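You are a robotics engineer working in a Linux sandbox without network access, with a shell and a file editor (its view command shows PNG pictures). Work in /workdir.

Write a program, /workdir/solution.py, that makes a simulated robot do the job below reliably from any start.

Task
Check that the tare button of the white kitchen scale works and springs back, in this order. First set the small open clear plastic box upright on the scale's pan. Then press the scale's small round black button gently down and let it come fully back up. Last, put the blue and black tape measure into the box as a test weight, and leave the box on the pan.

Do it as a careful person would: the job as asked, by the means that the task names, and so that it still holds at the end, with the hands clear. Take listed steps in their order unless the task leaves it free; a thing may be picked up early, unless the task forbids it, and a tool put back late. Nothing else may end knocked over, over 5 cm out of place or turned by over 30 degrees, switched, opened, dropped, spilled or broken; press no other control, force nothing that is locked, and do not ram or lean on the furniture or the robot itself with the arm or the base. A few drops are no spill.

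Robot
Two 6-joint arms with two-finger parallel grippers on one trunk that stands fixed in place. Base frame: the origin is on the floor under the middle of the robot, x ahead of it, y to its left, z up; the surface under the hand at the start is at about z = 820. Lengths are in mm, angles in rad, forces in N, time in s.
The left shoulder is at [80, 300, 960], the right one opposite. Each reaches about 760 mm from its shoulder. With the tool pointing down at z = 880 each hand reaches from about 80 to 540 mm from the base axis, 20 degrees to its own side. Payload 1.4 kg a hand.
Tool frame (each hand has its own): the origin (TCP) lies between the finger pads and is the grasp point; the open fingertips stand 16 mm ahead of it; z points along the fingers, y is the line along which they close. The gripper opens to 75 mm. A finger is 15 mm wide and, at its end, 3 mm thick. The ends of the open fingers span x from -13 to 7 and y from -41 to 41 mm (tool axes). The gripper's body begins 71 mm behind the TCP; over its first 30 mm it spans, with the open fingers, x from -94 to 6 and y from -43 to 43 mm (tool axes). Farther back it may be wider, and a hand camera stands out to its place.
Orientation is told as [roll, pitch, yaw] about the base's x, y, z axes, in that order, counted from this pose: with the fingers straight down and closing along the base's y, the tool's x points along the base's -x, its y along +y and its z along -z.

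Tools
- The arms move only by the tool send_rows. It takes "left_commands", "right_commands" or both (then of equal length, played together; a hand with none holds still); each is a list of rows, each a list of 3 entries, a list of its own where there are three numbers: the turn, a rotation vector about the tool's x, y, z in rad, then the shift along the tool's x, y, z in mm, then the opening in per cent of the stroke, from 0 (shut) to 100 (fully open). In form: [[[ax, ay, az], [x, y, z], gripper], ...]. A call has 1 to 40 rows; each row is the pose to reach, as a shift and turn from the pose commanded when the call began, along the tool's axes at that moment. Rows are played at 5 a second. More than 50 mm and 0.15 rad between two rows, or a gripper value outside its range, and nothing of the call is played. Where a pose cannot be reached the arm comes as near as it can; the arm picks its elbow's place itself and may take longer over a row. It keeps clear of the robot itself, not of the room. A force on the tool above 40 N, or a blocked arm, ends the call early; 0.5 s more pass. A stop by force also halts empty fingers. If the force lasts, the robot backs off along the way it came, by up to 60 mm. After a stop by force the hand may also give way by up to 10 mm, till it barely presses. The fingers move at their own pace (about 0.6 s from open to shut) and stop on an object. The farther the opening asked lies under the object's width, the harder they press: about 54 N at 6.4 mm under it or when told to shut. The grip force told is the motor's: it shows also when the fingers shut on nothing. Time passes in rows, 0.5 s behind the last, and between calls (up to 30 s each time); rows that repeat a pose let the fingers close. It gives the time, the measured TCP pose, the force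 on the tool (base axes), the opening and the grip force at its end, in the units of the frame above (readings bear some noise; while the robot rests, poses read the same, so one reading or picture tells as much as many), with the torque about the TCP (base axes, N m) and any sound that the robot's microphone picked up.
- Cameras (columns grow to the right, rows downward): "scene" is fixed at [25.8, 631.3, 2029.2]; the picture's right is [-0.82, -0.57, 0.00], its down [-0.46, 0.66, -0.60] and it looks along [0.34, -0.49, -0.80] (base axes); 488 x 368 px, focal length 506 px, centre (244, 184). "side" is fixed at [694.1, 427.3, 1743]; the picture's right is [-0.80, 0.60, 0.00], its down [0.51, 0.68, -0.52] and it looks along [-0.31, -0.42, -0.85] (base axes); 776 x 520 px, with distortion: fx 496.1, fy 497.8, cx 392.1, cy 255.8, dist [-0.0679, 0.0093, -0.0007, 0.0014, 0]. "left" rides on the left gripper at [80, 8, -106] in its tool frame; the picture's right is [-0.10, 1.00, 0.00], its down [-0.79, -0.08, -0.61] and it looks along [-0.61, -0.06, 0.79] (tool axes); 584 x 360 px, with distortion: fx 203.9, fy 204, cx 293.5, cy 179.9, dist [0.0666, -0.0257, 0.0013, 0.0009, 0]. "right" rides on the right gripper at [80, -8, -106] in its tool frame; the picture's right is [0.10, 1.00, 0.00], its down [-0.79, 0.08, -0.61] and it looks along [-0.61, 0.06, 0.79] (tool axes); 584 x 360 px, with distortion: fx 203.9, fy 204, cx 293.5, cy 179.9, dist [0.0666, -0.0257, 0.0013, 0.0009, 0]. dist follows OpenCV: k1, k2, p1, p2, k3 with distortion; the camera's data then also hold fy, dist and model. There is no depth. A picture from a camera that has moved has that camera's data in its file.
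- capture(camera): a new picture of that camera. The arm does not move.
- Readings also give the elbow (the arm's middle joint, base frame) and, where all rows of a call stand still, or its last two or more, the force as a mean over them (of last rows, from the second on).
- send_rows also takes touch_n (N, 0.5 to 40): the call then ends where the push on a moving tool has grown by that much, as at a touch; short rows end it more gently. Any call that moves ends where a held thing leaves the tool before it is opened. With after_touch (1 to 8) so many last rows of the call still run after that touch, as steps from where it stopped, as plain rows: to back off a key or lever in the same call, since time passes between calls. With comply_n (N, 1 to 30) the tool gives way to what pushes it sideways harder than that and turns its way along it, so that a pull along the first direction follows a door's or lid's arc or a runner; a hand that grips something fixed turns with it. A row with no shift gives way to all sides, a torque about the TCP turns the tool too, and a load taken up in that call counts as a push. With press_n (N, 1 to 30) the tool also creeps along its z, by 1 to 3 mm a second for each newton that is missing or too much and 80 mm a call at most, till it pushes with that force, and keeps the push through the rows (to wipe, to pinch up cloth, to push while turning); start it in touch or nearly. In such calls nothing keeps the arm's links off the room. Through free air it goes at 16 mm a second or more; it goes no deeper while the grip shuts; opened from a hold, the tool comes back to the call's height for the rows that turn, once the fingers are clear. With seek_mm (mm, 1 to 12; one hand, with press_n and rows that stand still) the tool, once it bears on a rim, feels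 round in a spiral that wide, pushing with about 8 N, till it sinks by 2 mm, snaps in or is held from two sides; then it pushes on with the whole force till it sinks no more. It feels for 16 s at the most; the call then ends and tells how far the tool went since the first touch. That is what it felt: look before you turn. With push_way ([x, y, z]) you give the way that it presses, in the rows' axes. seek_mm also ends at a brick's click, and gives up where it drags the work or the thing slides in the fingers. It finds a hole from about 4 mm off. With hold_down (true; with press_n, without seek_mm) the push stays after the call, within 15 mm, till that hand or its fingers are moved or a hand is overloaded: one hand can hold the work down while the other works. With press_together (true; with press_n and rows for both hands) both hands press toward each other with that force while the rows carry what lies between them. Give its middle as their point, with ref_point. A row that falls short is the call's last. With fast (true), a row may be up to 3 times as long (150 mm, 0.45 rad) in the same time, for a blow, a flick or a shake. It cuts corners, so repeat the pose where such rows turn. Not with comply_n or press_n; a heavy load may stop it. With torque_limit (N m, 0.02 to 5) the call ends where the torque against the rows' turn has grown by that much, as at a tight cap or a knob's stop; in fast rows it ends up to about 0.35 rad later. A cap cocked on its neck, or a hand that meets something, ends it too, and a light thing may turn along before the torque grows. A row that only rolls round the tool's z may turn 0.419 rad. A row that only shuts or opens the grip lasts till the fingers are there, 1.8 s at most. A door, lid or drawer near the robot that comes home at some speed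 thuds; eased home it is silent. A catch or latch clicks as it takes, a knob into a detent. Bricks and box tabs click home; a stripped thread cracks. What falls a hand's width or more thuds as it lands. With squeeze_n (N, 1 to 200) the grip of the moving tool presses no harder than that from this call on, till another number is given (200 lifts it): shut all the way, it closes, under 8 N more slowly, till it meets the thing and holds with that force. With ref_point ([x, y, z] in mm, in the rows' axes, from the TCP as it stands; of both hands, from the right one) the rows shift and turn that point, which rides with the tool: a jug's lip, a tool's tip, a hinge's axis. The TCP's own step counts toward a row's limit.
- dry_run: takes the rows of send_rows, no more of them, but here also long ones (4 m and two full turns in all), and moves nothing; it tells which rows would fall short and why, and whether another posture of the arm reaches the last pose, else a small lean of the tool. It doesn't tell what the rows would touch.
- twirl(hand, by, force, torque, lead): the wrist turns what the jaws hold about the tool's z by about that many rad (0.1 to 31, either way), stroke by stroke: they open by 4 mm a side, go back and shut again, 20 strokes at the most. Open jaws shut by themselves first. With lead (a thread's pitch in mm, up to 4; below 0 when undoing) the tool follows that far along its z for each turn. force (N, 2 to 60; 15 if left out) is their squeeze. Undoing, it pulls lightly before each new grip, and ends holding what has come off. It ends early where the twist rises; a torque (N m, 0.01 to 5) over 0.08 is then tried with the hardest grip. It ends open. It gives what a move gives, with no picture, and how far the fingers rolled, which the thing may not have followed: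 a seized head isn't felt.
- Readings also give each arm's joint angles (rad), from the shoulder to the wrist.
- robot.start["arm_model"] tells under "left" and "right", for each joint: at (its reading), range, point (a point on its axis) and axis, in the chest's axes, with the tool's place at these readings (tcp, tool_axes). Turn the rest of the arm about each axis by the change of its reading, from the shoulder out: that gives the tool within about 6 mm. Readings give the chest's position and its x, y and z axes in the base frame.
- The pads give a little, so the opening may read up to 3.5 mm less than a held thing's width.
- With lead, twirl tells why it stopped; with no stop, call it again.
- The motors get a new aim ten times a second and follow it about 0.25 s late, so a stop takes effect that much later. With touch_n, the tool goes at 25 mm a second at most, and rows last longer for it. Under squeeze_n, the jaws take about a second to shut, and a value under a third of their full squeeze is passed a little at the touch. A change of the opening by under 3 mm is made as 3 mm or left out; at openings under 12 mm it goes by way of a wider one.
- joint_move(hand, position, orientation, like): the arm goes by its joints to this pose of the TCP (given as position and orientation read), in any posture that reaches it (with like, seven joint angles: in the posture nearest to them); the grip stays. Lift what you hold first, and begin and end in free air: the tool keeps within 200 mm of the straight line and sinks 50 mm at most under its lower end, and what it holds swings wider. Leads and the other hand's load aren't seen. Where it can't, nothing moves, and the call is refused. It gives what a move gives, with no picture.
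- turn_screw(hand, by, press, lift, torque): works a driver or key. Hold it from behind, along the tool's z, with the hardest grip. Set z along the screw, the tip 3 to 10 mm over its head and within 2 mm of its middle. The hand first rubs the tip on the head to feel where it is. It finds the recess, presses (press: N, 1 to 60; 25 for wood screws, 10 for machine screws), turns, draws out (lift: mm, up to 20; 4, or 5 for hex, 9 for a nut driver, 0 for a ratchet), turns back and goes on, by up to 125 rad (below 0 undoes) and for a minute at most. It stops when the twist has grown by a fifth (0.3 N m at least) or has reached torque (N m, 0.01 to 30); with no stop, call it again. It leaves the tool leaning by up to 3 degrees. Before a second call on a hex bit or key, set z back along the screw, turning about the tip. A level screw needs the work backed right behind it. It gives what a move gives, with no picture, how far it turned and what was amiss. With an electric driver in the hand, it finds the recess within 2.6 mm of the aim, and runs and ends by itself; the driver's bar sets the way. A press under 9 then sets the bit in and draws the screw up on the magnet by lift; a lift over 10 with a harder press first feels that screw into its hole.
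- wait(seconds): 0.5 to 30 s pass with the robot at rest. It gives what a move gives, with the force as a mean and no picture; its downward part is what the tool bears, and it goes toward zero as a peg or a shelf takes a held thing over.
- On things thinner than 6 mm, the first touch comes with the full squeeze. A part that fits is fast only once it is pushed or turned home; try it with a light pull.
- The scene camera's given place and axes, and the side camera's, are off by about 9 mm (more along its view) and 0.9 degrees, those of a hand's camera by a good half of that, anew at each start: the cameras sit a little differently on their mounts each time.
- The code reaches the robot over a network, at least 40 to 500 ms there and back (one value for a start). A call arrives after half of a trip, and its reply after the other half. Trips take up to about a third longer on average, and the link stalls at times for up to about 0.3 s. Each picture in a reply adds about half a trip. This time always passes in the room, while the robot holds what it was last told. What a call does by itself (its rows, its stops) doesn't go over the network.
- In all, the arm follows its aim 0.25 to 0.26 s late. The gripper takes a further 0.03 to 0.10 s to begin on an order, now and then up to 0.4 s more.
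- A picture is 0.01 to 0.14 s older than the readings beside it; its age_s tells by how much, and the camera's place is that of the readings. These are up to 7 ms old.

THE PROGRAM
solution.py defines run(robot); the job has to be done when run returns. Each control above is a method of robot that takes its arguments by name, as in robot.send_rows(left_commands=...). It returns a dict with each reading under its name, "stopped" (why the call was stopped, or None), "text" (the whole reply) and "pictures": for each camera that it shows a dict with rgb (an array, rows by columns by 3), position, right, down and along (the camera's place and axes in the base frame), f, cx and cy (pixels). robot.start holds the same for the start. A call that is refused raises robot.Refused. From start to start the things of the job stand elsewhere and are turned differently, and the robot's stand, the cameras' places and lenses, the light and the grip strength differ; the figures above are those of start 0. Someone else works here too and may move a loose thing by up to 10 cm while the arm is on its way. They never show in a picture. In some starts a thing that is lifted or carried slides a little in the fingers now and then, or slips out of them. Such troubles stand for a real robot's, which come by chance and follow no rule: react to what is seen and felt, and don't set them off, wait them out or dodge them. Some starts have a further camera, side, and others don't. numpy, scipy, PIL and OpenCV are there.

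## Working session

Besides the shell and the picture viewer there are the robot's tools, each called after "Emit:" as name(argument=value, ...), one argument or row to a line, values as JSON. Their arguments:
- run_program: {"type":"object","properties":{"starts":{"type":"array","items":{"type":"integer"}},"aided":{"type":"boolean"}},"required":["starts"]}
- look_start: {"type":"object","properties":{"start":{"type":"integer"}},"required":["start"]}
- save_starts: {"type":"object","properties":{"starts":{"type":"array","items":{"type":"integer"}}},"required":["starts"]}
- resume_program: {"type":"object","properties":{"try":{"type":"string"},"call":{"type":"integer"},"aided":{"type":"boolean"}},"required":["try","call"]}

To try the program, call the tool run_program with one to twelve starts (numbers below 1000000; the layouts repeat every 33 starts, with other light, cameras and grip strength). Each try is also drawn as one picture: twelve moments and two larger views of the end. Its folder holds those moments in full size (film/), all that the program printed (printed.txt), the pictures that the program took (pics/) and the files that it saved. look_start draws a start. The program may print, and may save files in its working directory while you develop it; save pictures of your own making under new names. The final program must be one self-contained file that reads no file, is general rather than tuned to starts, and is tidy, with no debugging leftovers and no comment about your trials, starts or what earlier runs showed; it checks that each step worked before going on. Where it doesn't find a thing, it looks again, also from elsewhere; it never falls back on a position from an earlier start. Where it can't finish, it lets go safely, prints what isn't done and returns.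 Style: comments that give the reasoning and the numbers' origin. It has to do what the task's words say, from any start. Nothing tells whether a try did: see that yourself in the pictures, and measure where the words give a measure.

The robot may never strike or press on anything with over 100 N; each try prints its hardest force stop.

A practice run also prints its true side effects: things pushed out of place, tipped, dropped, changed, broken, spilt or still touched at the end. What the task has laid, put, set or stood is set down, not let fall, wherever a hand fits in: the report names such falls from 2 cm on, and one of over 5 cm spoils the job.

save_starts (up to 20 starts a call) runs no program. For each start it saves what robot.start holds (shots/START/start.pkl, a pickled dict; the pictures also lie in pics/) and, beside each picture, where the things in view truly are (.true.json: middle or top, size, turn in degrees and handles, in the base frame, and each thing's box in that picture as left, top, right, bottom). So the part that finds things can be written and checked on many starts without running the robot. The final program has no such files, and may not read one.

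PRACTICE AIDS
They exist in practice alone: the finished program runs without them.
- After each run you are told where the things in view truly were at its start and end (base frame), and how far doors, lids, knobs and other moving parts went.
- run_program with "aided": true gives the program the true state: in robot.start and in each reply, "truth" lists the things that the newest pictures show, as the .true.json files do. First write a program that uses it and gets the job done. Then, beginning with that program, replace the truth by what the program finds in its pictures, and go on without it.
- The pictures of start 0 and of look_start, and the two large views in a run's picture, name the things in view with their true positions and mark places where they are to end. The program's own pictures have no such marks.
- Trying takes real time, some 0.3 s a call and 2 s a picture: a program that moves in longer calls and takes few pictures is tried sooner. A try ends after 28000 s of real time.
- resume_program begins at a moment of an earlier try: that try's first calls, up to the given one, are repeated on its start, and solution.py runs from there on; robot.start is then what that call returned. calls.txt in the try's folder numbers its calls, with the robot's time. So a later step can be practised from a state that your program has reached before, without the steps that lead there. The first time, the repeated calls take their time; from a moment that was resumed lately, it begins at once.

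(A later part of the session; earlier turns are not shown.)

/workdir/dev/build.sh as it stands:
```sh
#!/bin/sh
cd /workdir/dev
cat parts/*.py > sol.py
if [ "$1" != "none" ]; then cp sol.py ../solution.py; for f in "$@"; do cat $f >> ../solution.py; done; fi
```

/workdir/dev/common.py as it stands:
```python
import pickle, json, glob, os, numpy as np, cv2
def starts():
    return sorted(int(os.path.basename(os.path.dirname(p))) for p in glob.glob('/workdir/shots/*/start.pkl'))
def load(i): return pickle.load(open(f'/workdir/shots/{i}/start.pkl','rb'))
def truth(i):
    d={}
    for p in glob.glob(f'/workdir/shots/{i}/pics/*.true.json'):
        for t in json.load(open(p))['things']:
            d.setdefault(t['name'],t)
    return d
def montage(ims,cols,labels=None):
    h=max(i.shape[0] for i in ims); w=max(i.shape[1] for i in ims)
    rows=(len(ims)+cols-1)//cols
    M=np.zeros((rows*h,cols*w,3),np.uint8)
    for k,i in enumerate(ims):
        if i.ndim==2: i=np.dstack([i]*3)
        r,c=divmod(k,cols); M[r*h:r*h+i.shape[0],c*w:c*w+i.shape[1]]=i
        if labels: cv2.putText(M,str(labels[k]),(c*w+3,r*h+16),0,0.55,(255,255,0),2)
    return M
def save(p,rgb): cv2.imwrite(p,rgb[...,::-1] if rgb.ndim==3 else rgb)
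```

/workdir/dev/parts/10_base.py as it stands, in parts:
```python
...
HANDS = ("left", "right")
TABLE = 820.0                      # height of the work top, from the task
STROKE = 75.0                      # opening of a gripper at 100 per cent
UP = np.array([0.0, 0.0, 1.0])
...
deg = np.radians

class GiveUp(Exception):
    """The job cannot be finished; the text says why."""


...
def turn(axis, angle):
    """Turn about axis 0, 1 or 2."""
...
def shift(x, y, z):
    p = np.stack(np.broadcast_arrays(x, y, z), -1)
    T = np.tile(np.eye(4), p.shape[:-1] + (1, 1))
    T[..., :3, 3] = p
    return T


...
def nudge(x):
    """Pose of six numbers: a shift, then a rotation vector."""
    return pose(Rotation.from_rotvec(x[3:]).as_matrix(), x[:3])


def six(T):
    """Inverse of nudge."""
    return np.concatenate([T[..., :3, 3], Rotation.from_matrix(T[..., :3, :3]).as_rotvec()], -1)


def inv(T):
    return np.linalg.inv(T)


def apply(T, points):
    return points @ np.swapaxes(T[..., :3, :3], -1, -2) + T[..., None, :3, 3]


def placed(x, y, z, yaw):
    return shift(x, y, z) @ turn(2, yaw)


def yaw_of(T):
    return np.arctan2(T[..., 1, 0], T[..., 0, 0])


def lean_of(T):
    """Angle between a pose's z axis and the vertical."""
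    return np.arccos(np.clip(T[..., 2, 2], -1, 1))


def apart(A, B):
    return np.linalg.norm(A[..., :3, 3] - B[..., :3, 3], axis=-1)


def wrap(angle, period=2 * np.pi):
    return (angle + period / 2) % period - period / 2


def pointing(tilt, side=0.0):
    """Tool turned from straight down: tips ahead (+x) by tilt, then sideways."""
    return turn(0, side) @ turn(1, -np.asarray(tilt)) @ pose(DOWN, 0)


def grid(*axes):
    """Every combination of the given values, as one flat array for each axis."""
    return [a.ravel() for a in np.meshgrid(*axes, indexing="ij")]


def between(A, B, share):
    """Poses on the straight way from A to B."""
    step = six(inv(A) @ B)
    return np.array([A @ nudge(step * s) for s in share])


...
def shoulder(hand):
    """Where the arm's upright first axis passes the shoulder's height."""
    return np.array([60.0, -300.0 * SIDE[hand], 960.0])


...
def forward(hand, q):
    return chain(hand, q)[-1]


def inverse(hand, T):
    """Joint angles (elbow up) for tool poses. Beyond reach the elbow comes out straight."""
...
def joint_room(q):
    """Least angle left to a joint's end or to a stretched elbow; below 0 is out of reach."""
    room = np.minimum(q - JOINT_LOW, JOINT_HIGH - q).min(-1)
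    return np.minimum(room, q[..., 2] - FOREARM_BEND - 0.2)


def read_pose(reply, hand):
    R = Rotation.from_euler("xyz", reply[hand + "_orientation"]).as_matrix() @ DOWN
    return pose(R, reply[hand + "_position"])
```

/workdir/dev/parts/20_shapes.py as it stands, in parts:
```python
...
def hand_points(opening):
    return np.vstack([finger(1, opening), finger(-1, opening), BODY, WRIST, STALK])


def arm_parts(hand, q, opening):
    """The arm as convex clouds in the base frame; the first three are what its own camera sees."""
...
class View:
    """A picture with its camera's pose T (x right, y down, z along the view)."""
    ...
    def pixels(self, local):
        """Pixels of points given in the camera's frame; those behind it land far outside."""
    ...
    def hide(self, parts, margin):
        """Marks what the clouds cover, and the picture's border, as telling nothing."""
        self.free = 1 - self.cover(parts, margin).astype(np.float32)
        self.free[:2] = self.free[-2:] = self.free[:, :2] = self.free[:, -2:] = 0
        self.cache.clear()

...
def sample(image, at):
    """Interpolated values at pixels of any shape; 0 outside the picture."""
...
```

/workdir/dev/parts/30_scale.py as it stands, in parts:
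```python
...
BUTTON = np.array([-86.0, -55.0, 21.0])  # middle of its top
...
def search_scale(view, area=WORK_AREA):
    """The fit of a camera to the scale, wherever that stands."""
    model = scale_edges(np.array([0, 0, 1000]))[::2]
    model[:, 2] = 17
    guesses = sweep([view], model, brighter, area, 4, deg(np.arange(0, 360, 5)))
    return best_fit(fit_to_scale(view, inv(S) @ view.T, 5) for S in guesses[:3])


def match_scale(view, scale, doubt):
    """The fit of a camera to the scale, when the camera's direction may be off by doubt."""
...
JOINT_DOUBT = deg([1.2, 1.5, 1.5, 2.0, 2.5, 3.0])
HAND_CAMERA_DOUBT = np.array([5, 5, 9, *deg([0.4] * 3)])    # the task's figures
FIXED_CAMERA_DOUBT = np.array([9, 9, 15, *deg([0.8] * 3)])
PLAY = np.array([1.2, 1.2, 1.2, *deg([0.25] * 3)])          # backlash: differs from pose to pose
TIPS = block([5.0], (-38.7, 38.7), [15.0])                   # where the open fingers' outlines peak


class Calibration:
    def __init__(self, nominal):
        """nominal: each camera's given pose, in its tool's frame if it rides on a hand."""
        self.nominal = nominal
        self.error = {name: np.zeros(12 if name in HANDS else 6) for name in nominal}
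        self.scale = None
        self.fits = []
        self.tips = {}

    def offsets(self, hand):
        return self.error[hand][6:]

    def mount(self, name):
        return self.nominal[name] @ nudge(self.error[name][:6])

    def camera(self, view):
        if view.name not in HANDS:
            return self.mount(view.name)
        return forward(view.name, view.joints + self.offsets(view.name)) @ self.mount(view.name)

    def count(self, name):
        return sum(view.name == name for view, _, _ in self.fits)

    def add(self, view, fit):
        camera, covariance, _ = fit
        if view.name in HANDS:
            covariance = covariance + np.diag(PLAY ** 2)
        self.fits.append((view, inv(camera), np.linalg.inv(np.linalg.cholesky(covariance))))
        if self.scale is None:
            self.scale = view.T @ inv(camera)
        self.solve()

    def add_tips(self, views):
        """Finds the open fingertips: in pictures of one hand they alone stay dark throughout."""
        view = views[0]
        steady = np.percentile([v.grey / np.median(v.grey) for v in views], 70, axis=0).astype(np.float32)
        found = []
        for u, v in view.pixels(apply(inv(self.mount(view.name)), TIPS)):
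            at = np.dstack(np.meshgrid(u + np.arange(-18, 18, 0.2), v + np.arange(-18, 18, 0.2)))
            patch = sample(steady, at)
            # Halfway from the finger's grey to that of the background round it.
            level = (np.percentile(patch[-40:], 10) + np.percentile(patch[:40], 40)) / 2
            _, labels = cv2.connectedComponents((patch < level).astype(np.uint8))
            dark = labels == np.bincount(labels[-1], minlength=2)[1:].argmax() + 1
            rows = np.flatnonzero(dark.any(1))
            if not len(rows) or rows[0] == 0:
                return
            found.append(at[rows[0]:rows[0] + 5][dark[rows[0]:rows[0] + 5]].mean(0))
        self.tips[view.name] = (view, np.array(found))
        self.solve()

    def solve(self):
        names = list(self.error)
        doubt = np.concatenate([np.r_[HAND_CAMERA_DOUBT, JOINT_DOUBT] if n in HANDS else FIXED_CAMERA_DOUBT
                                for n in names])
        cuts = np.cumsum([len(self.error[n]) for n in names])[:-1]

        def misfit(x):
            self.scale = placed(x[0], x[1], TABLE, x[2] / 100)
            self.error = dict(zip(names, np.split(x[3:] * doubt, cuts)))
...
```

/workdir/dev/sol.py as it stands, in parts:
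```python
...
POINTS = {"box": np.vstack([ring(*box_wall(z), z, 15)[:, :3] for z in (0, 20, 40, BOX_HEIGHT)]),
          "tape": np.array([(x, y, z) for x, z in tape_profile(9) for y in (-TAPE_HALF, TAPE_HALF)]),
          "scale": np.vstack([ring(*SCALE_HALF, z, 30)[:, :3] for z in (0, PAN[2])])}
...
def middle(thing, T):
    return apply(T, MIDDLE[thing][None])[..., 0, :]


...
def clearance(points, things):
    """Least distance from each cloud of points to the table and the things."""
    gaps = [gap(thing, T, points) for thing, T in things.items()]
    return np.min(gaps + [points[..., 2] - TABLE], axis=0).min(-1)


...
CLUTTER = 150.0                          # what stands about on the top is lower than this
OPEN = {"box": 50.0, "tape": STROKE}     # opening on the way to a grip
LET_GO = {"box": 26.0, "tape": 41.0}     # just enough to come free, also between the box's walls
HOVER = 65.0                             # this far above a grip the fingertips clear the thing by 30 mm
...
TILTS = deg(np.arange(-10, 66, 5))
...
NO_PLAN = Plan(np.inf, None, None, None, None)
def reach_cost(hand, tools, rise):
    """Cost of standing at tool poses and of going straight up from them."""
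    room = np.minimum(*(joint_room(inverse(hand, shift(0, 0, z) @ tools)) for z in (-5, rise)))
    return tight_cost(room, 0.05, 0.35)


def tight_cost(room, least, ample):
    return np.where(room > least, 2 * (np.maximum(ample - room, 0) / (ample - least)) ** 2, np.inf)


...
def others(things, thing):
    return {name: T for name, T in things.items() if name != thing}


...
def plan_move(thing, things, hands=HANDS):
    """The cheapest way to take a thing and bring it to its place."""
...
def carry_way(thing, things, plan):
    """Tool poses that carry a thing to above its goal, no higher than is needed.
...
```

```bash
cd /workdir/dev; python - <<'E'
s=open('parts/30_scale.py').read()
i=s.index('TIPS = block'); 
s=s[:i]+'''

class Calibration:
    def __init__(self, nominal):
        """nominal: each camera's given pose, in its tool's frame if it rides on a hand."""
        self.nominal = nominal
        self.error = {name: np.zeros(12 if name in HANDS else 6) for name in nominal}
        self.scales = []  # one pose for each place at which the scale has stood
        self.fits = []

    def offsets(self, hand):
        return self.error[hand][6:]

    def mount(self, name):
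        return self.nominal[name] @ nudge(self.error[name][:6])

    def camera(self, view):
        if view.name not in HANDS:
            return self.mount(view.name)
        return forward(view.name, view.joints + self.offsets(view.name)) @ self.mount(view.name)

    def views(self, name):
        return [view for view, *_ in self.fits if view.name == name]

    def add(self, view, fit, moved=False):
        camera, covariance, _ = fit
        if view.name in HANDS:
            covariance = covariance + np.diag(PLAY ** 2)
        if moved or not self.scales:
            self.scales.append(view.T @ inv(camera))
        self.fits.append((view, len(self.scales) - 1, inv(camera), inv(np.linalg.cholesky(covariance))))
        self.solve()

    def solve(self):
        names = list(self.error)
        doubt = np.concatenate([np.r_[HAND_CAMERA_DOUBT, JOINT_DOUBT] if n in HANDS else FIXED_CAMERA_DOUBT
                                for n in names])
        cuts = np.cumsum([len(self.error[n]) for n in names])[:-1]

        def misfit(x):
            errors, places = x[:len(doubt)], x[len(doubt):].reshape(-1, 3)
            self.error = dict(zip(names, np.split(errors * doubt, cuts)))
            self.scales = [placed(a, b, TABLE, yaw / 100) for a, b, yaw in places]
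            return np.concatenate([weight @ six(back @ inv(self.scales[k]) @ self.camera(view))
                                   for view, k, back, weight in self.fits] + [errors])

        start = np.concatenate([np.concatenate(list(self.error.values())) / doubt]
                               + [[*S[:2, 3], 100 * yaw_of(S)] for S in self.scales])
        misfit(least_squares(misfit, start, loss="soft_l1", f_scale=2.5, max_nfev=25).x)


'''
open('parts/30_scale.py','w').write(s)
s=open('parts/10_base.py').read()
s=s.replace('''class GiveUp(Exception):
    """The job cannot be finished; the text says why."""
''','''class Setback(Exception):
    """This attempt at a step has failed; the text says how."""


class GiveUp(Exception):
    """The job cannot be finished; the text says why."""
''')
open('parts/10_base.py','w').write(s)
E
cat > parts/60_rig.py <<'E'
# ---------------------------------------------------------------- moving and looking
# All poses and postures outside this class are true ones, in the calibrated frame.

PARKED = np.array([-0.9, 0.0, 1.63, 1.28, np.pi / 2, 0.0])  # high and swung out, clear of the top
BRISK, STEADY, SLOW = 30.0, 18.0, 6.0                        # mm a row
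MAX_ROWS = 40


class Rig:
    def __init__(self, robot):
        self.robot, self.now = robot, robot.start
        self.first = {name: View(name, picture) for name, picture in robot.start["pictures"].items()}
        self.fixed = [name for name in self.first if name not in HANDS]
        self.cal = Calibration({name: inv(read_pose(self.now, name)) @ view.given if name in HANDS else view.given
                                for name, view in self.first.items()})
        self.opening = dict.fromkeys(HANDS, STROKE)  # as ordered

    def joints(self, hand):
        return inverse(hand, read_pose(self.now, hand))

    def posture(self, hand):
        return self.joints(hand) + self.cal.offsets(hand)

    def tool(self, hand):
        return forward(hand, self.posture(hand))

    def width(self, hand):
        return self.now[hand + "_gripper_width"]

    def send(self, hand, steps, **options):
        """Plays rows of six numbers, shift first. Any early stop is a setback."""
        rows = [[step[3:].tolist(), step[:3].tolist(), 100 * self.opening[hand] / STROKE] for step in steps]
        self.now = self.robot.send_rows(**{hand + "_commands": rows}, **options)
        if self.now["stopped"]:
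            raise Setback(f"the {hand} arm stopped: {self.now['stopped']}")

    def follow(self, hand, postures, pace):
        """Goes through postures at an even pace, easing in and out.

        Rows count from the pose commanded, and are reckoned from the pose read.
        So the lag that the soft joints have now is made up for, and a move that
        turns back on the last one ends short of its goal, not beyond it.
        """
        corners = np.vstack([self.posture(hand), postures]) - self.cal.offsets(hand)
        path = np.vstack([np.linspace(a, b, 10, endpoint=False) for a, b in zip(corners, corners[1:])] + [corners[-1:]])
        tools = forward(hand, path)
        steps = six(inv(tools[:-1]) @ tools[1:])
        # A turn of 1 rad counts as 270 mm, which keeps a brisk row under 0.15 rad.
        length = np.r_[0, np.maximum(np.linalg.norm(steps[:, :3], axis=1), 270 * np.linalg.norm(steps[:, 3:], axis=1)).cumsum()]
        gains = np.r_[0.3, 0.6, np.ones(max(int(length[-1] / pace), 0)), 0.6, 0.3]
        marks = np.r_[gains.cumsum() / gains.sum(), 1] * length[-1]
        aims = forward(hand, np.transpose([np.interp(marks, length, joint) for joint in path.T]))
        for part in np.array_split(aims, -(-len(aims) // MAX_ROWS)):
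            self.send(hand, six(inv(read_pose(self.now, hand)) @ part))

    def straight(self, hand, goal, pace):
        here = self.tool(hand)
        self.follow(hand, inverse(hand, between(here, goal, np.linspace(0, 1, int(apart(here, goal) / 15) + 2)[1:])), pace)

    def settle(self, hand, goal, tolerance=2.0):
        """Makes up for the joints' friction."""
        for _ in range(3):
            if apart(self.tool(hand), goal) > tolerance:
                self.straight(hand, goal, SLOW)

    def travel(self, hand, goal, opening=STROKE):
        """Takes the empty hand to a posture, lifted at the shoulder over all that stands on the top."""
        way = np.linspace(self.posture(hand), goal, 16)
        lifted = way - np.arange(0, 0.6, 0.02)[:, None, None] * np.eye(6)[1]
        high = apply(forward(hand, lifted), hand_points(STROKE))[..., 2].min(-1) > TABLE + CLUTTER - 5
        self.opening[hand] = opening
        self.follow(hand, np.vstack([lifted[high.argmax(0), np.arange(len(way))], goal]), BRISK)

    def park(self, hand):
        if np.abs(self.joints(hand) - PARKED).max() > 0.1:
            self.travel(hand, PARKED + self.cal.offsets(hand))

    def grip(self, hand, opening, **options):
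        self.opening[hand] = opening
        self.send(hand, np.zeros((5, 6)), **options)

    def look(self, name):
        view = View(name, self.robot.capture(camera=name)["pictures"][name])
        view.joints = self.joints(name) if name in HANDS else None
        view.T = self.cal.camera(view)
        parts = [arm_parts(hand, self.posture(hand), self.width(hand))[:3 if hand == name else None] for hand in HANDS]
        view.hide(parts[0] + parts[1], 5)
        return view

    def viewpoint(self, hand, points, before, variety):
        """A posture from which the hand's camera sees the points large and whole.

        variety is the worth of being unlike the postures before.
        """
        to = points.mean(0) - shoulder(hand)
        swing, short, z, tilt, side, roll = grid(deg([-24, -12, 0, 12, 24]), np.arange(60, 300, 45), [165, 195, 235],
                                                 deg(np.arange(0, 45, 10)), deg([-22, 0, 22]), deg(np.arange(-90, 91, 30)))
        out = np.maximum(np.hypot(to[0], to[1]) - short, 260)
        tools = (placed(*shoulder(hand)[:2], TABLE, np.arctan2(to[1], to[0]) + swing) @ shift(out, 0, z)
                 @ pointing(tilt, side) @ turn(2, roll))
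        postures = inverse(hand, tools)
        usable = (joint_room(postures) > 0.12) & (apply(tools, hand_points(STROKE)[::3])[..., 2].min(-1) > TABLE + CLUTTER - 5)
        postures, cameras = postures[usable], tools[usable] @ self.cal.mount(hand)
        lens = self.first[hand]
        lens.hide(arm_parts(hand, inverse(hand, read_pose(self.robot.start, hand)), STROKE)[:3], 5)
        room = cv2.distanceTransform(lens.free.astype(np.uint8), cv2.DIST_L2, 3)
        seen = sample(np.minimum(room, 30) / 30, lens.pixels(apply(inv(cameras), points)))
        ray = cameras[:, :3, 3] - points.mean(0)
        distance = np.linalg.norm(ray, axis=1)
        score = 4 * seen.mean(1) + seen.min(1) + 1.5 * ray[:, 2] / distance - distance / 250
        if before:
            unlike = np.linalg.norm((postures[:, None] - before) * [2, 1, 1, 1, 2, 0.8], axis=-1).min(1)
            score += variety * np.minimum(unlike, 1.5)
        return postures[score.argmax()]


E
cat > parts/70_job.py <<'E'
# ---------------------------------------------------------------- the job

SQUEEZE = {"box": 15, "tape": 30}
FINGERTIP = np.array([5.0, 0.0, 15.5])  # the corner of the shut fingers that is lowest when they are tilted


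class Job:
    def __init__(self, robot):
        self.rig = Rig(robot)
        self.things = {}
        self.seen = []

    def use(self, hand):
        for other in HANDS:
            if other != hand:
                self.rig.park(other)

    def look_at(self, hand, points, before=(), variety=0.7):
        self.use(hand)
        self.rig.travel(hand, self.rig.viewpoint(hand, points, [view.joints for view in before], variety))
        return self.rig.look(hand)

    def calibrate(self):
        rig, cal = self.rig, self.rig.cal
        for hand in HANDS:
            rig.straight(hand, shift(0, 0, 70) @ rig.tool(hand), BRISK)
        for hand in HANDS:
            rig.park(hand)
        for name in rig.fixed:
            view = rig.look(name)
            self.seen.append(view)
            fit = search_scale(view)
            if fit:
                cal.add(view, fit)
        for hand in HANDS:
            views = []
            while len(cal.views(hand)) < 7 and len(views) < 12:
                views.append(self.look_at(hand, apply(cal.scales[-1], POINTS["scale"]), views, 1.5))
                fit = match_scale(views[-1], cal.scales[-1], deg(4 if cal.views(hand) else 9))
                if fit:
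                    cal.add(views[-1], fit)
            self.seen += views
        self.things["scale"] = cal.scales[-1]

    def find(self, thing):
        raise NotImplementedError

    def take(self, thing):
        rig = self.rig
        for _ in range(4):
            plan = plan_move(thing, self.things)
            if plan is NO_PLAN:
                raise GiveUp(f"no hand can bring the {thing} to its place")
            hand, before = plan.hand, self.things[thing]
            self.use(hand)
            rig.travel(hand, inverse(hand, shift(0, 0, HOVER) @ plan.tool), OPEN[thing])
            self.things[thing] = self.refine(thing, rig.look(hand), before)
            if apart(before, self.things[thing]) < 10:
                break
        tool = self.things[thing] @ inv(before) @ plan.tool
        rig.straight(hand, shift(0, 0, 30) @ tool, STEADY)
        rig.straight(hand, tool, SLOW)
        rig.settle(hand, tool)
        self.refine(thing, rig.look(hand), self.things[thing])
        rig.grip(hand, 0, squeeze_n=SQUEEZE[thing])
        return plan._replace(tool=rig.tool(hand))

    def move(self, thing):
        rig = self.rig
        plan = self.take(thing)
        hand = plan.hand
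        rig.straight(hand, shift(0, 0, 35) @ rig.tool(hand), SLOW * 1.5)
        self.refine(thing, rig.look(hand), rig.tool(hand) @ inv(plan.held))
        rig.follow(hand, inverse(hand, carry_way(thing, self.things, plan)), STEADY)
        self.refine(thing, rig.look(hand), rig.tool(hand) @ inv(plan.held))
        put = plan.goal @ plan.held
        rig.straight(hand, shift(0, 0, 12) @ put, SLOW * 1.5)
        rig.straight(hand, shift(0, 0, -2) @ put, SLOW / 2)
        self.refine(thing, rig.look(hand), rig.tool(hand) @ inv(plan.held))
        rig.grip(hand, LET_GO[thing])
        rig.straight(hand, shift(0, 0, HOVER + 10) @ rig.tool(hand), SLOW * 1.5)
        self.things[thing] = plan.goal
        self.refine(thing, rig.look(hand), plan.goal)
        self.find(thing)

    def plan_press(self):
        button = apply(self.things["scale"], BUTTON[None])[0]
        options = []
        for hand in HANDS:
            to = button - shoulder(hand)
            swing, tilt = grid(deg(np.arange(-45, 46, 15)), TILTS)
            tools = placed(*button, np.arctan2(to[1], to[0]) + swing) @ pointing(tilt) @ shift(*-FINGERTIP)
            points = apply(tools, hand_points(0))
            cost = (reach_cost(hand, tools, HOVER) + ((tilt - deg(20)) / deg(25)) ** 2 + (swing / deg(45)) ** 2
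                    + tight_cost(clearance(points, others(self.things, "scale")), 8, 20))
            options.append((cost.min(), hand, tools[cost.argmin()]))
        return min(options, key=lambda option: option[0])[1:]

    def press(self):
        rig = self.rig
        hand, tool = self.plan_press()
        self.use(hand)
        rig.travel(hand, inverse(hand, shift(0, 0, HOVER) @ tool), 0)
        rig.look(hand)
        rig.straight(hand, shift(0, 0, 25) @ tool, STEADY)
        rig.straight(hand, shift(0, 0, 6) @ tool, SLOW / 2)
        rig.settle(hand, shift(0, 0, 6) @ tool, 1.5)
        rig.look(hand)
        for _ in range(9):
            down = np.r_[rig.tool(hand)[:3, :3].T @ (-2.0 * UP), 0, 0, 0]
            rig.send(hand, [down / 2, down, down, down])
            rig.look(hand)
        rig.straight(hand, shift(0, 0, HOVER) @ tool, SLOW)
        rig.look(hand)


def run(robot):
    job = Job(robot)
    job.calibrate()
    job.find("tape")
    job.find("box")
    job.move("box")
    job.press()
    job.find("tape")
    job.move("tape")
    for hand in HANDS:
        job.rig.park(hand)
E
cat > log.py <<'E'


# ======== DEV: logging
import pickle as _pickle, sys as _sys, time as _time, traceback as _tb
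np.set_printoptions(precision=1, suppress=True, linewidth=200)
LOG = {"views": [], "notes": [], "moves": []}
TRUTH = {}
NAMES = {"box": "small lidded box", "tape": "tape measure", "scale": "kitchen scale", "button": "kitchen scale tare button"}
def note(*a):
    LOG["notes"].append(" ".join(str(x) for x in a))
def _stack():
    f, out = _sys._getframe(2), []
    while f and len(out) < 6:
        out.append(f.f_code.co_name); f = f.f_back
    return out
class _Proxy:
    def __init__(s, robot): s._r = robot; s.start = robot.start; s.Refused = robot.Refused; s.cap = None; s.n = 0; s._see(robot.start)
    def _see(s, r):
        for t in r.get("truth") or []: TRUTH[t["name"]] = t
    def __getattr__(s, k):
        def call(**kw):
            r = getattr(s._r, k)(**kw); s._see(r); s.n += 1
            if k == "capture": s.cap = r
            else: LOG["moves"].append((s.n, k, kw, {a: b for a, b in r.items() if a not in ("pictures", "truth")}, _stack()))
            return r
        return call
_look = Rig.look
def _look2(self, name):
    v = _look(self, name); r = self.robot.cap
    v.id = len(LOG["views"])
    LOG["views"].append(dict(name=name, pic={k: (cv2.imencode(".png", x)[1] if k == "rgb" else x) for k, x in r["pictures"][name].items()}, call=self.robot.n,
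        now={a: b for a, b in self.now.items() if a not in ("pictures", "truth")}, truth=r.get("truth"), T=v.T, free=np.packbits(v.free > .5), joints=v.joints, stack=_stack(),
        scale=self.cal.scales[-1] if self.cal.scales else None, tools={h: self.tool(h) for h in HANDS}, opening=dict(self.opening)))
    return v
Rig.look = _look2
JOB = []
_init = Job.__init__
def _init2(self, robot): _init(self, robot); JOB.append(self)
Job.__init__ = _init2
_run = run
def run(robot):
    t0 = _time.process_time()
    try: _run(_Proxy(robot))
    except Exception: print(_tb.format_exc()[-900:])
    cal = JOB[0].rig.cal
    LOG.update(error=cal.error, nominal=cal.nominal, scales=cal.scales, things=JOB[0].things, cpu=_time.process_time() - t0, start={a: b for a, b in robot.start.items() if a != "pictures"})
    _pickle.dump(LOG, open("log.pkl", "wb")); open("notes.txt", "w").write("\n".join(LOG["notes"]))
E
cat > aided.py <<'E'


# ======== DEV: truth in place of perception
def true_pose(job, thing):
    s = TRUTH[NAMES["scale"]]; t = TRUTH[NAMES[thing]]
    D = job.rig.cal.scales[-1] @ inv(placed(*s["centre"][:2], TABLE, deg(s["yaw"] + 90)))
    return D @ placed(*t["centre"][:2], t["foot_top_z"][0], deg(t["yaw"])), t["tilt"]
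def _find(self, thing):
    T, _ = true_pose(self, thing); hand = "left" if T[1, 3] > 0 else "right"; views = []
    for _ in range(2): views.append(self.look_at(hand, apply(true_pose(self, thing)[0], POINTS[thing]), views))
    self.things[thing], tilt = true_pose(self, thing)
    note("find", thing, self.things[thing][:3, 3], np.degrees(yaw_of(self.things[thing])).round(), "tilt", tilt, "rel scale", (inv(self.things["scale"]) @ self.things[thing])[:3, 3])
def _refine(self, thing, view, guess):
    T, tilt = true_pose(self, thing); rig = self.rig; h = view.name
    if abs(wrap(yaw_of(T) - yaw_of(guess))) > np.pi / 2: T = T @ turn(2, np.pi)
    c = (inv(self.things["scale"] if 0 else np.eye(4)) @ T)[:3, 3] + [0, 0, 0]; c[2] = TRUTH[NAMES[thing]]["centre"][2]
    note("refine", view.id, _sys._getframe(1).f_code.co_name, thing, "true-guess", c - middle(thing, guess), np.degrees(wrap(yaw_of(T) - yaw_of(guess))).round(1), "tilt", tilt, np.degrees(lean_of(guess)).round(), "foot", T[2, 3], "width", rig.width(h), rig.now[h + "_grip_force"], "F", rig.now[h + "_force"])
    return T
Job.find, Job.refine = _find, _refine
_look3 = Rig.look
def _look4(self, name):
    v = _look3(self, name)
    if _sys._getframe(1).f_code.co_name == "press":
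        tip = apply(inv(self.cal.scales[-1]) @ self.tool(name), FINGERTIP[None])[0] - BUTTON
        note("press", v.id, name, "tip", tip, "now", TRUTH[NAMES["button"]]["now"], "F", self.now[name + "_force"], self.now.get(name + "_mean force"), [x for x in self.now if "sound" in x or "heard" in x])
    return v
Rig.look = _look4
E
./build.sh log.py aided.py; python -c "import sol"
```

```text
(no output)
```

Emit:
run_program(
  starts=[0,1,2],
  aided=true,
)

```text
start 0: the program ran to its end; ended at 255 s after 119 calls; force stops 0; side effects: none; picture: runs/005_start0/film.png
truly, at the start (base frame, mm): small lidded box middle [534.0, -248.0, 850.0], turned -111.0 degrees; kitchen scale pan top [525.0, 70.0, 838.0], turned -90.0 degrees; kitchen scale tare button middle [421.0, 15.0, 839.0], slid to -0.0 (shut 0.0, open 2.0); tape measure middle [542.0, 339.0, 853.0], turned -75.0 degrees; marker pen middle [477.0, 500.0, 829.0], turned 90.0 degrees; kitchen scale middle [507.0, 70.0, 829.0], turned -90.0 degrees; glass storage jar middle [737.0, -130.0, 886.0], turned 90.0 degrees; lid middle [737.0, -130.0, 954.0], turned 90.0 degrees; thread cone middle [795.0, 315.0, 879.0], turned 90.0 degrees; wide funnel middle [697.0, 30.0, 857.0], turned 90.0 degrees; top packing chest drawer middle [585.0, 0.0, 644.0], slid to 0.0 (shut 0.0, open 368.0); thread cone middle [820.0, 230.0, 879.0], turned 90.0 degrees; desk lamp cord middle [829.0, -377.0, 848.0]; thread cone middle [820.0, 420.0, 879.0], turned 90.0 degrees; thread cone middle [795.0, 505.0, 879.0], turned 90.0 degrees
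truly, at the end (base frame, mm): small lidded box middle [537.0, 74.0, 868.0], turned -79.0 degrees; kitchen scale pan top [525.0, 70.0, 838.0], turned -90.0 degrees; kitchen scale tare button middle [421.0, 15.0, 839.0], slid to -0.0 (shut 0.0, open 2.0); tape measure middle [541.0, 73.0, 875.0], turned -79.0 degrees; marker pen middle [477.0, 500.0, 829.0], turned 90.0 degrees
truly, parts that move: kitchen scale tare button slides from 0 (shut) to 2 (open) mm: -0 at the start, -0 to 2 on the way, -0 at the end; top packing chest drawer slides from 0 (shut) to 368 (open) mm: 0 at the start, 0 to 0 on the way, 0 at the end

start 1: the program ran to its end; ended at 316 s after 118 calls; force stops 0; side effects: none; picture: runs/005_start1/film.png
truly, at the start (base frame, mm): small lidded box middle [532.0, -213.0, 850.0], turned -125.0 degrees; kitchen scale pan top [518.0, 26.0, 838.0], turned -90.0 degrees; kitchen scale tare button middle [414.0, -29.0, 839.0], slid to -0.0 (shut 0.0, open 2.0); tape measure middle [582.0, 246.0, 853.0], turned -171.0 degrees; marker pen middle [470.0, 456.0, 829.0], turned 90.0 degrees; kitchen scale middle [500.0, 26.0, 829.0], turned -90.0 degrees; top packing chest drawer middle [535.0, -100.0, 644.0], slid to 0.0 (shut 0.0, open 368.0); glass storage jar middle [730.0, -174.0, 886.0], turned 90.0 degrees; lid middle [730.0, -174.0, 954.0], turned 90.0 degrees; thread cone middle [745.0, 215.0, 879.0], turned 90.0 degrees; thread cone middle [745.0, 405.0, 879.0], turned 90.0 degrees; thread cone middle [770.0, 320.0, 879.0], turned 90.0 degrees; wide funnel middle [690.0, -14.0, 857.0], turned 90.0 degrees; thread cone middle [770.0, 130.0, 879.0], turned 90.0 degrees; desk lamp cord middle [779.0, -477.0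, 848.0]
truly, at the end (base frame, mm): small lidded box middle [518.0, 28.0, 868.0], turned 179.0 degrees; kitchen scale pan top [518.0, 26.0, 838.0], turned -90.0 degrees; kitchen scale tare button middle [414.0, -29.0, 839.0], slid to -0.0 (shut 0.0, open 2.0); tape measure middle [522.0, 23.0, 875.0], turned 179.0 degrees; marker pen middle [470.0, 456.0, 829.0], turned 90.0 degrees
truly, parts that move: kitchen scale tare button slides from 0 (shut) to 2 (open) mm: -0 at the start, -0 to 2 on the way, -0 at the end; top packing chest drawer slides from 0 (shut) to 368 (open) mm: 0 at the start, 0 to 0 on the way, 0 at the end

start 2: the program ran to its end; ended at 297 s after 119 calls; force stops 0; side effects: none; picture: runs/005_start2/film.png
truly, at the start (base frame, mm): small lidded box middle [596.0, -310.0, 850.0], turned 50.0 degrees; kitchen scale pan top [618.0, -60.0, 838.0], turned -90.0 degrees; kitchen scale tare button middle [514.0, -115.0, 839.0], slid to -0.0 (shut 0.0, open 2.0); tape measure middle [580.0, 119.0, 853.0], turned -135.0 degrees; marker pen middle [570.0, 370.0, 829.0], turned 90.0 degrees; kitchen scale middle [600.0, -60.0, 829.0], turned -90.0 degrees; top packing chest drawer middle [635.0, -50.0, 644.0], slid to 0.0 (shut 0.0, open 368.0); glass storage jar middle [830.0, -260.0, 886.0], turned 90.0 degrees; lid middle [830.0, -260.0, 954.0], turned 90.0 degrees; wide funnel middle [790.0, -100.0, 857.0], turned 90.0 degrees; thread cone middle [845.0, 265.0, 879.0], turned 90.0 degrees
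truly, at the end (base frame, mm): small lidded box middle [620.0, -62.0, 868.0], turned 50.0 degrees; kitchen scale pan top [618.0, -60.0, 838.0], turned -90.0 degrees; kitchen scale tare button middle [514.0, -115.0, 839.0], slid to -0.0 (shut 0.0, open 2.0); tape measure middle [623.0, -60.0, 875.0], turned -130.0 degrees; marker pen middle [570.0, 370.0, 829.0], turned 90.0 degrees
truly, parts that move: kitchen scale tare button slides from 0 (shut) to 2 (open) mm: -0 at the start, -0 to 2 on the way, -0 at the end; top packing chest drawer slides from 0 (shut) to 368 (open) mm: 0 at the start, 0 to 0 on the way, 0 at the end
```

```bash
cd /workdir/runs; for s in 0 1; do cat 005_start$s/notes.txt; echo; echo; done; cat 005_start0/printed.txt
```

```text
find tape [546.7 335.8 820. ] -75.0 tilt 1 rel scale [ 35. 269.   0.]
find box [ 535.2 -251.2  820. ] -111.0 tilt 0 rel scale [  27. -318.    0.]
refine 20 take box true-guess [ 0.   0.  -0.5] 0.0 tilt 0 0.0 foot 820.0 width 50.0 0.0 F [-1.9, 0.7, 0.1]
refine 21 take box true-guess [ 0.   0.  -0.5] 0.0 tilt 0 0.0 foot 820.0 width 50.0 0.0 F [0.4, -0.1, -1.5]
refine 22 move box true-guess [-0.3  2.2  2.3] 0.2 tilt 1 2.0 foot 845.0 width 6.1 42.9 F [-0.6, 0.8, -3.4]
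refine 23 move box true-guess [  7.7  -2.3 -13.4] 0.5 tilt 5 1.0 foot 851.0 width 6.8 29.6 F [-7.4, -3.4, -2.2]
refine 24 move box true-guess [  7.1  -1.2 -12.2] 0.5 tilt 4 2.0 foot 837.0 width 6.8 29.7 F [-1.0, -0.1, 3.7]
refine 25 move box true-guess [12.   3.9 -0.5] 1.0 tilt 0 0.0 foot 838.0 width 25.9 0.1 F [-6.6, -3.6, -2.4]
find box [540.1  70.8 838. ] -79.0 tilt 0 rel scale [30.  4. 18.]
press 28 left tip [-0.5 -2.5 72.6] now -0.0 F [-0.6, 0.9, 1.3] None []
press 29 left tip [ 0.7 -0.2  7.1] now -0.0 F [0.9, 0.8, 1.8] None []
press 30 left tip [ 1.3 -0.3  5.6] now -0.0 F [-0.1, 0.4, 1.4] [-0.2, 0.09, 2.09] []
press 31 left tip [ 0.5 -0.1  3.3] now -0.0 F [-0.2, -0.3, 2.7] [-0.11, 0.09, 2.14] []
press 32 left tip [0.1 0.  1.2] now -0.0 F [0.8, -0.5, 1.3] [0.83, -0.83, 1.82] []
press 33 left tip [0.4 0.2 0.2] now -0.0 F [-0.2, -0.1, 1.3] [0.2, -0.15, 1.71] []
press 34 left tip [ 0.7  0.5 -1.8] now 0.3 F [1.1, -0.2, 2.0] [0.97, -0.95, 2.24] []
press 35 left tip [ 0.5  0.1 -2.4] now 0.9 F [-1.0, 0.3, 2.8] [-1.67, 0.94, 2.46] ['heard']
press 36 left tip [ 0.4  0.3 -3. ] now 1.4 F [-0.9, 0.7, 3.8] [-1.28, 0.77, 3.25] []
press 37 left tip [ 0.1 -0.1 -3.5] now 1.9 F [0.0, -0.4, 3.5] [-0.06, 0.23, 4.09] []
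press 38 left tip [ 0.2 -0.4 -4.1] now 2.0 F [-0.8, 0.4, 4.8] [-0.15, 0.1, 4.99] []
press 39 left tip [-2.3  2.6 43.8] now -0.0 F [0.1, 1.3, -1.3] None []
find tape [546.7 335.8 820. ] -75.0 tilt 1 rel scale [ 35. 269.   0.]
refine 42 take tape true-guess [0. 0. 0.] 0.0 tilt 1 0.0 foot 820.0 width 74.9 0.1 F [-7.5, -2.5, -2.0]
refine 43 take tape true-guess [0. 0. 0.] 0.0 tilt 1 0.0 foot 820.0 width 74.9 0.1 F [0.1, -0.1, 1.2]
refine 44 move tape true-guess [-0.4  0.3  1.9] 0.1 tilt 6 7.0 foot 834.0 width 32.0 26.3 F [-1.8, -1.5, -4.5]
refine 45 move tape true-guess [0.9 4.  1.2] -0.2 tilt 2 2.0 foot 925.0 width 32.0 26.2 F [-7.8, 1.6, -5.7]
refine 46 move tape true-guess [0.9 2.1 2.2] 0.0 tilt 0 1.0 foot 842.0 width 32.0 26.7 F [3.0, -0.1, -0.4]
refine 47 move tape true-guess [ 4. -1.  2.] 0.0 tilt 1 0.0 foot 842.0 width 40.7 0.0 F [-3.3, 0.1, -1.8]
find tape [544.1  69.8 842. ] -79.0 tilt 1 rel scale [34.  3. 22.]

find tape [592.9 237.5 820. ] -172.0 tilt 1 rel scale [ 82. 220.   0.]
find box [ 532.7 -220.3  820. ] -126.0 tilt 0 rel scale [  32. -239.    0.]
refine 20 take box true-guess [ 0.   0.  -0.5] 0.0 tilt 0 0.0 foot 820.0 width 49.9 0.0 F [-3.0, 0.8, 1.5]
refine 21 take box true-guess [ 0.   0.  -0.5] 0.0 tilt 0 0.0 foot 820.0 width 49.9 0.1 F [0.2, 0.5, 1.7]
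refine 22 move box true-guess [ 2.5 -0.6  2.5] -0.2 tilt 2 2.0 foot 837.0 width 6.2 17.0 F [-1.4, -0.2, -2.5]
refine 23 move box true-guess [-1.7  0.3  0.7] -0.5 tilt 1 1.0 foot 869.0 width 6.2 17.8 F [-3.5, -3.9, -1.4]
refine 24 move box true-guess [-1.3  0.7  2. ] -0.8 tilt 0 0.0 foot 838.0 width 6.2 17.4 F [1.9, 1.1, 1.5]
refine 25 move box true-guess [ 0.   1.  -0.5] -1.0 tilt 0 0.0 foot 838.0 width 26.3 0.1 F [-0.3, -0.3, -2.3]
find box [524.  20. 838.] 178.0 tilt 0 rel scale [18.  1. 18.]
press 28 right tip [-0.5  1.1 71.6] now -0.0 F [0.0, -1.1, 1.1] None []
press 29 right tip [-0.3  0.1  5.8] now -0.0 F [0.4, -0.3, 1.7] None []
press 30 right tip [-0.2  0.6  3.5] now -0.0 F [0.3, 0.4, 2.8] [0.16, 0.19, 2.22] []
press 31 right tip [ 0.1 -0.   2.8] now 0.0 F [-0.4, 0.3, 2.5] [-0.1, 0.67, 2.7] []
press 32 right tip [-0.1 -0.1  2. ] now 0.6 F [0.0, 0.6, 2.9] [-0.05, -0.09, 3.66] []
press 33 right tip [-0.4  0.4  1.3] now 1.4 F [-1.8, -1.1, 4.1] [-2.22, -0.89, 3.44] ['heard']
press 34 right tip [-0.2  0.2  0.1] now 2.0 F [-1.4, -0.7, 4.8] [-1.47, -0.88, 4.71] []
press 35 right tip [-0.3  0.3 -0.1] now 2.0 F [-1.9, -1.9, 5.2] [-2.26, -1.7, 5.75] []
press 36 right tip [ 0.1  0.  -0.3] now 2.0 F [-1.4, -1.2, 7.4] [-1.65, -0.71, 7.61] []
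press 37 right tip [ 0.1  0.3 -0.4] now 2.0 F [-2.5, -0.8, 9.8] [-1.89, -1.11, 9.08] []
press 38 right tip [ 0.1  0.3 -0.6] now 2.0 F [-2.4, -1.5, 10.6] [-2.42, -1.26, 10.23] []
press 39 right tip [-2.9 -2.7 39. ] now -0.0 F [0.0, 0.3, -3.4] None []
find tape [592.9 237.5 820. ] -172.0 tilt 1 rel scale [ 82. 220.   0.]
refine 42 take tape true-guess [0. 0. 0.] 0.0 tilt 1 0.0 foot 820.0 width 74.9 0.2 F [-1.8, 1.5, 2.0]
refine 43 take tape true-guess [0. 0. 0.] 0.0 tilt 1 0.0 foot 820.0 width 74.9 0.0 F [0.5, 0.1, 2.8]
refine 44 move tape true-guess [1.1 0.2 3.8] 0.2 tilt 4 4.0 foot 826.0 width 32.0 31.3 F [-2.7, 0.9, -4.5]
refine 45 move tape true-guess [1.4 0.  3.7] 0.3 tilt 1 1.0 foot 929.0 width 32.0 30.7 F [-5.6, 5.4, -4.1]
refine 46 move tape true-guess [ 0.8 -1.5  4.2] -0.0 tilt 0 1.0 foot 842.0 width 31.7 31.0 F [3.5, -1.5, 0.8]
refine 47 move tape true-guess [ 3.9 -4.1  2. ] 0.0 tilt 1 0.0 foot 842.0 width 40.8 0.0 F [-1.7, 1.3, -2.5]
find tape [527.9  15.9 842. ] 178.0 tilt 1 rel scale [22. -3. 22.]
```

View /workdir/runs/005_start0/film.png

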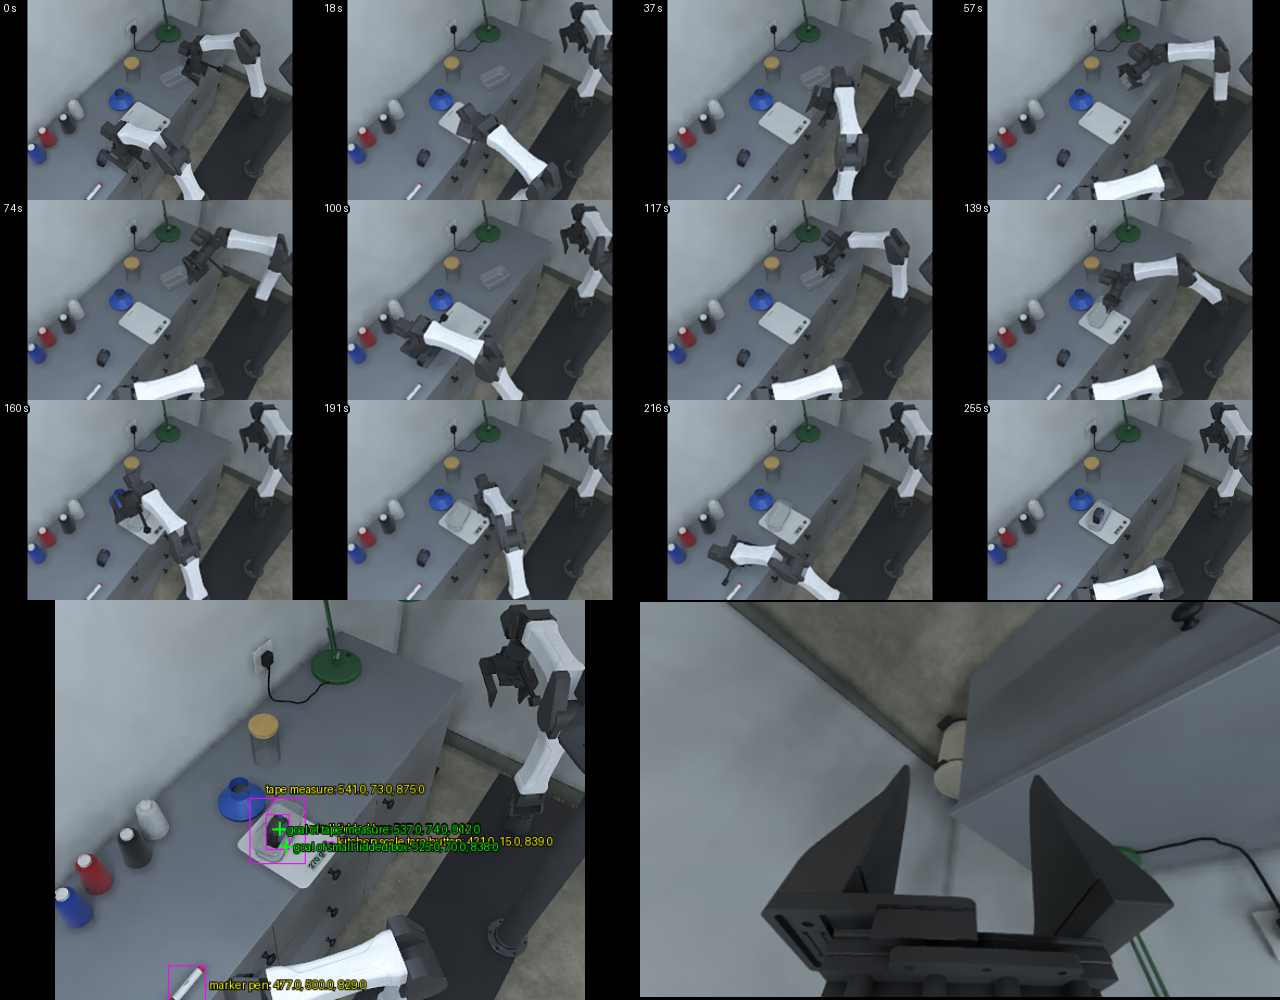

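```bash
cd /workdir/dev; cat > logs.py <<'E'
from common import *; from sol import *
import time,sys,glob,json,os
np.set_printoptions(precision=1,suppress=True,linewidth=200)
NAMES = {"box": "small lidded box", "tape": "tape measure", "scale": "kitchen scale", "button": "kitchen scale tare button"}
def log(run): return pickle.load(open(f'/workdir/runs/{run}/log.pkl','rb'))
def runs(*pats): return sorted((os.path.basename(os.path.dirname(p)) for pat in pats for p in glob.glob(f'/workdir/runs/{pat}/log.pkl')),key=lambda r:(r[:3],int(r.split('start')[1].split('_')[0])))
def calof(L):
    c=Calibration(L['nominal']); c.error=L['error']; c.scales=L['scales']; return c
def view(L,k,final=True):
    r=L['views'][k]; p=dict(r['pic']); p['rgb']=cv2.imdecode(p['rgb'],1); v=View(r['name'],p); v.joints=r['joints']; v.T=calof(L).camera(v) if final else r['T']
    v.free=np.unpackbits(r['free'])[:v.grey.size].reshape(v.grey.shape).astype(np.float32); v.id=k; v.rec=r; return v
def truth_at(L,k):
    d={}
    for r in [L['start']]+L['views'][:k+1]:
        for t in r.get('truth') or []: d[t['name']]=t
    return d
def true_pose(L,k,thing):
    d=truth_at(L,k); s=d[NAMES['scale']]; t=d[NAMES[thing]]
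    D=L['scales'][-1]@inv(placed(*s['centre'][:2],TABLE,deg(s['yaw']+90)))
    return D@placed(*t['centre'][:2],t['centre'][2]-{'box':30.5,'tape':33.3}[thing],deg(t['yaw'])),t['tilt']
E
python - <<'E'
from logs import *
for r in runs('005*'):
    L=log(r); print(r,'cpu',L['cpu'],[(n,m['heard'],st[3]) for n,k,kw,m,st in L['moves'] if 'heard' in m])
L=log('005_start0'); ids=[20,21,22,23,24,25,26,28,29,38,39,42,43,45,46,47]
save('z.png',montage([cv2.resize(view(L,k).rgb,None,fx=.85,fy=.85) for k in ids],4,ids))
E
```

```text
005_start0 cpu 8.362909804 [(85, 'click', 'run')]
005_start1 cpu 8.400506607 [(79, 'click', 'run')]
005_start2 cpu 8.17839193 [(81, 'click', 'run')]
```

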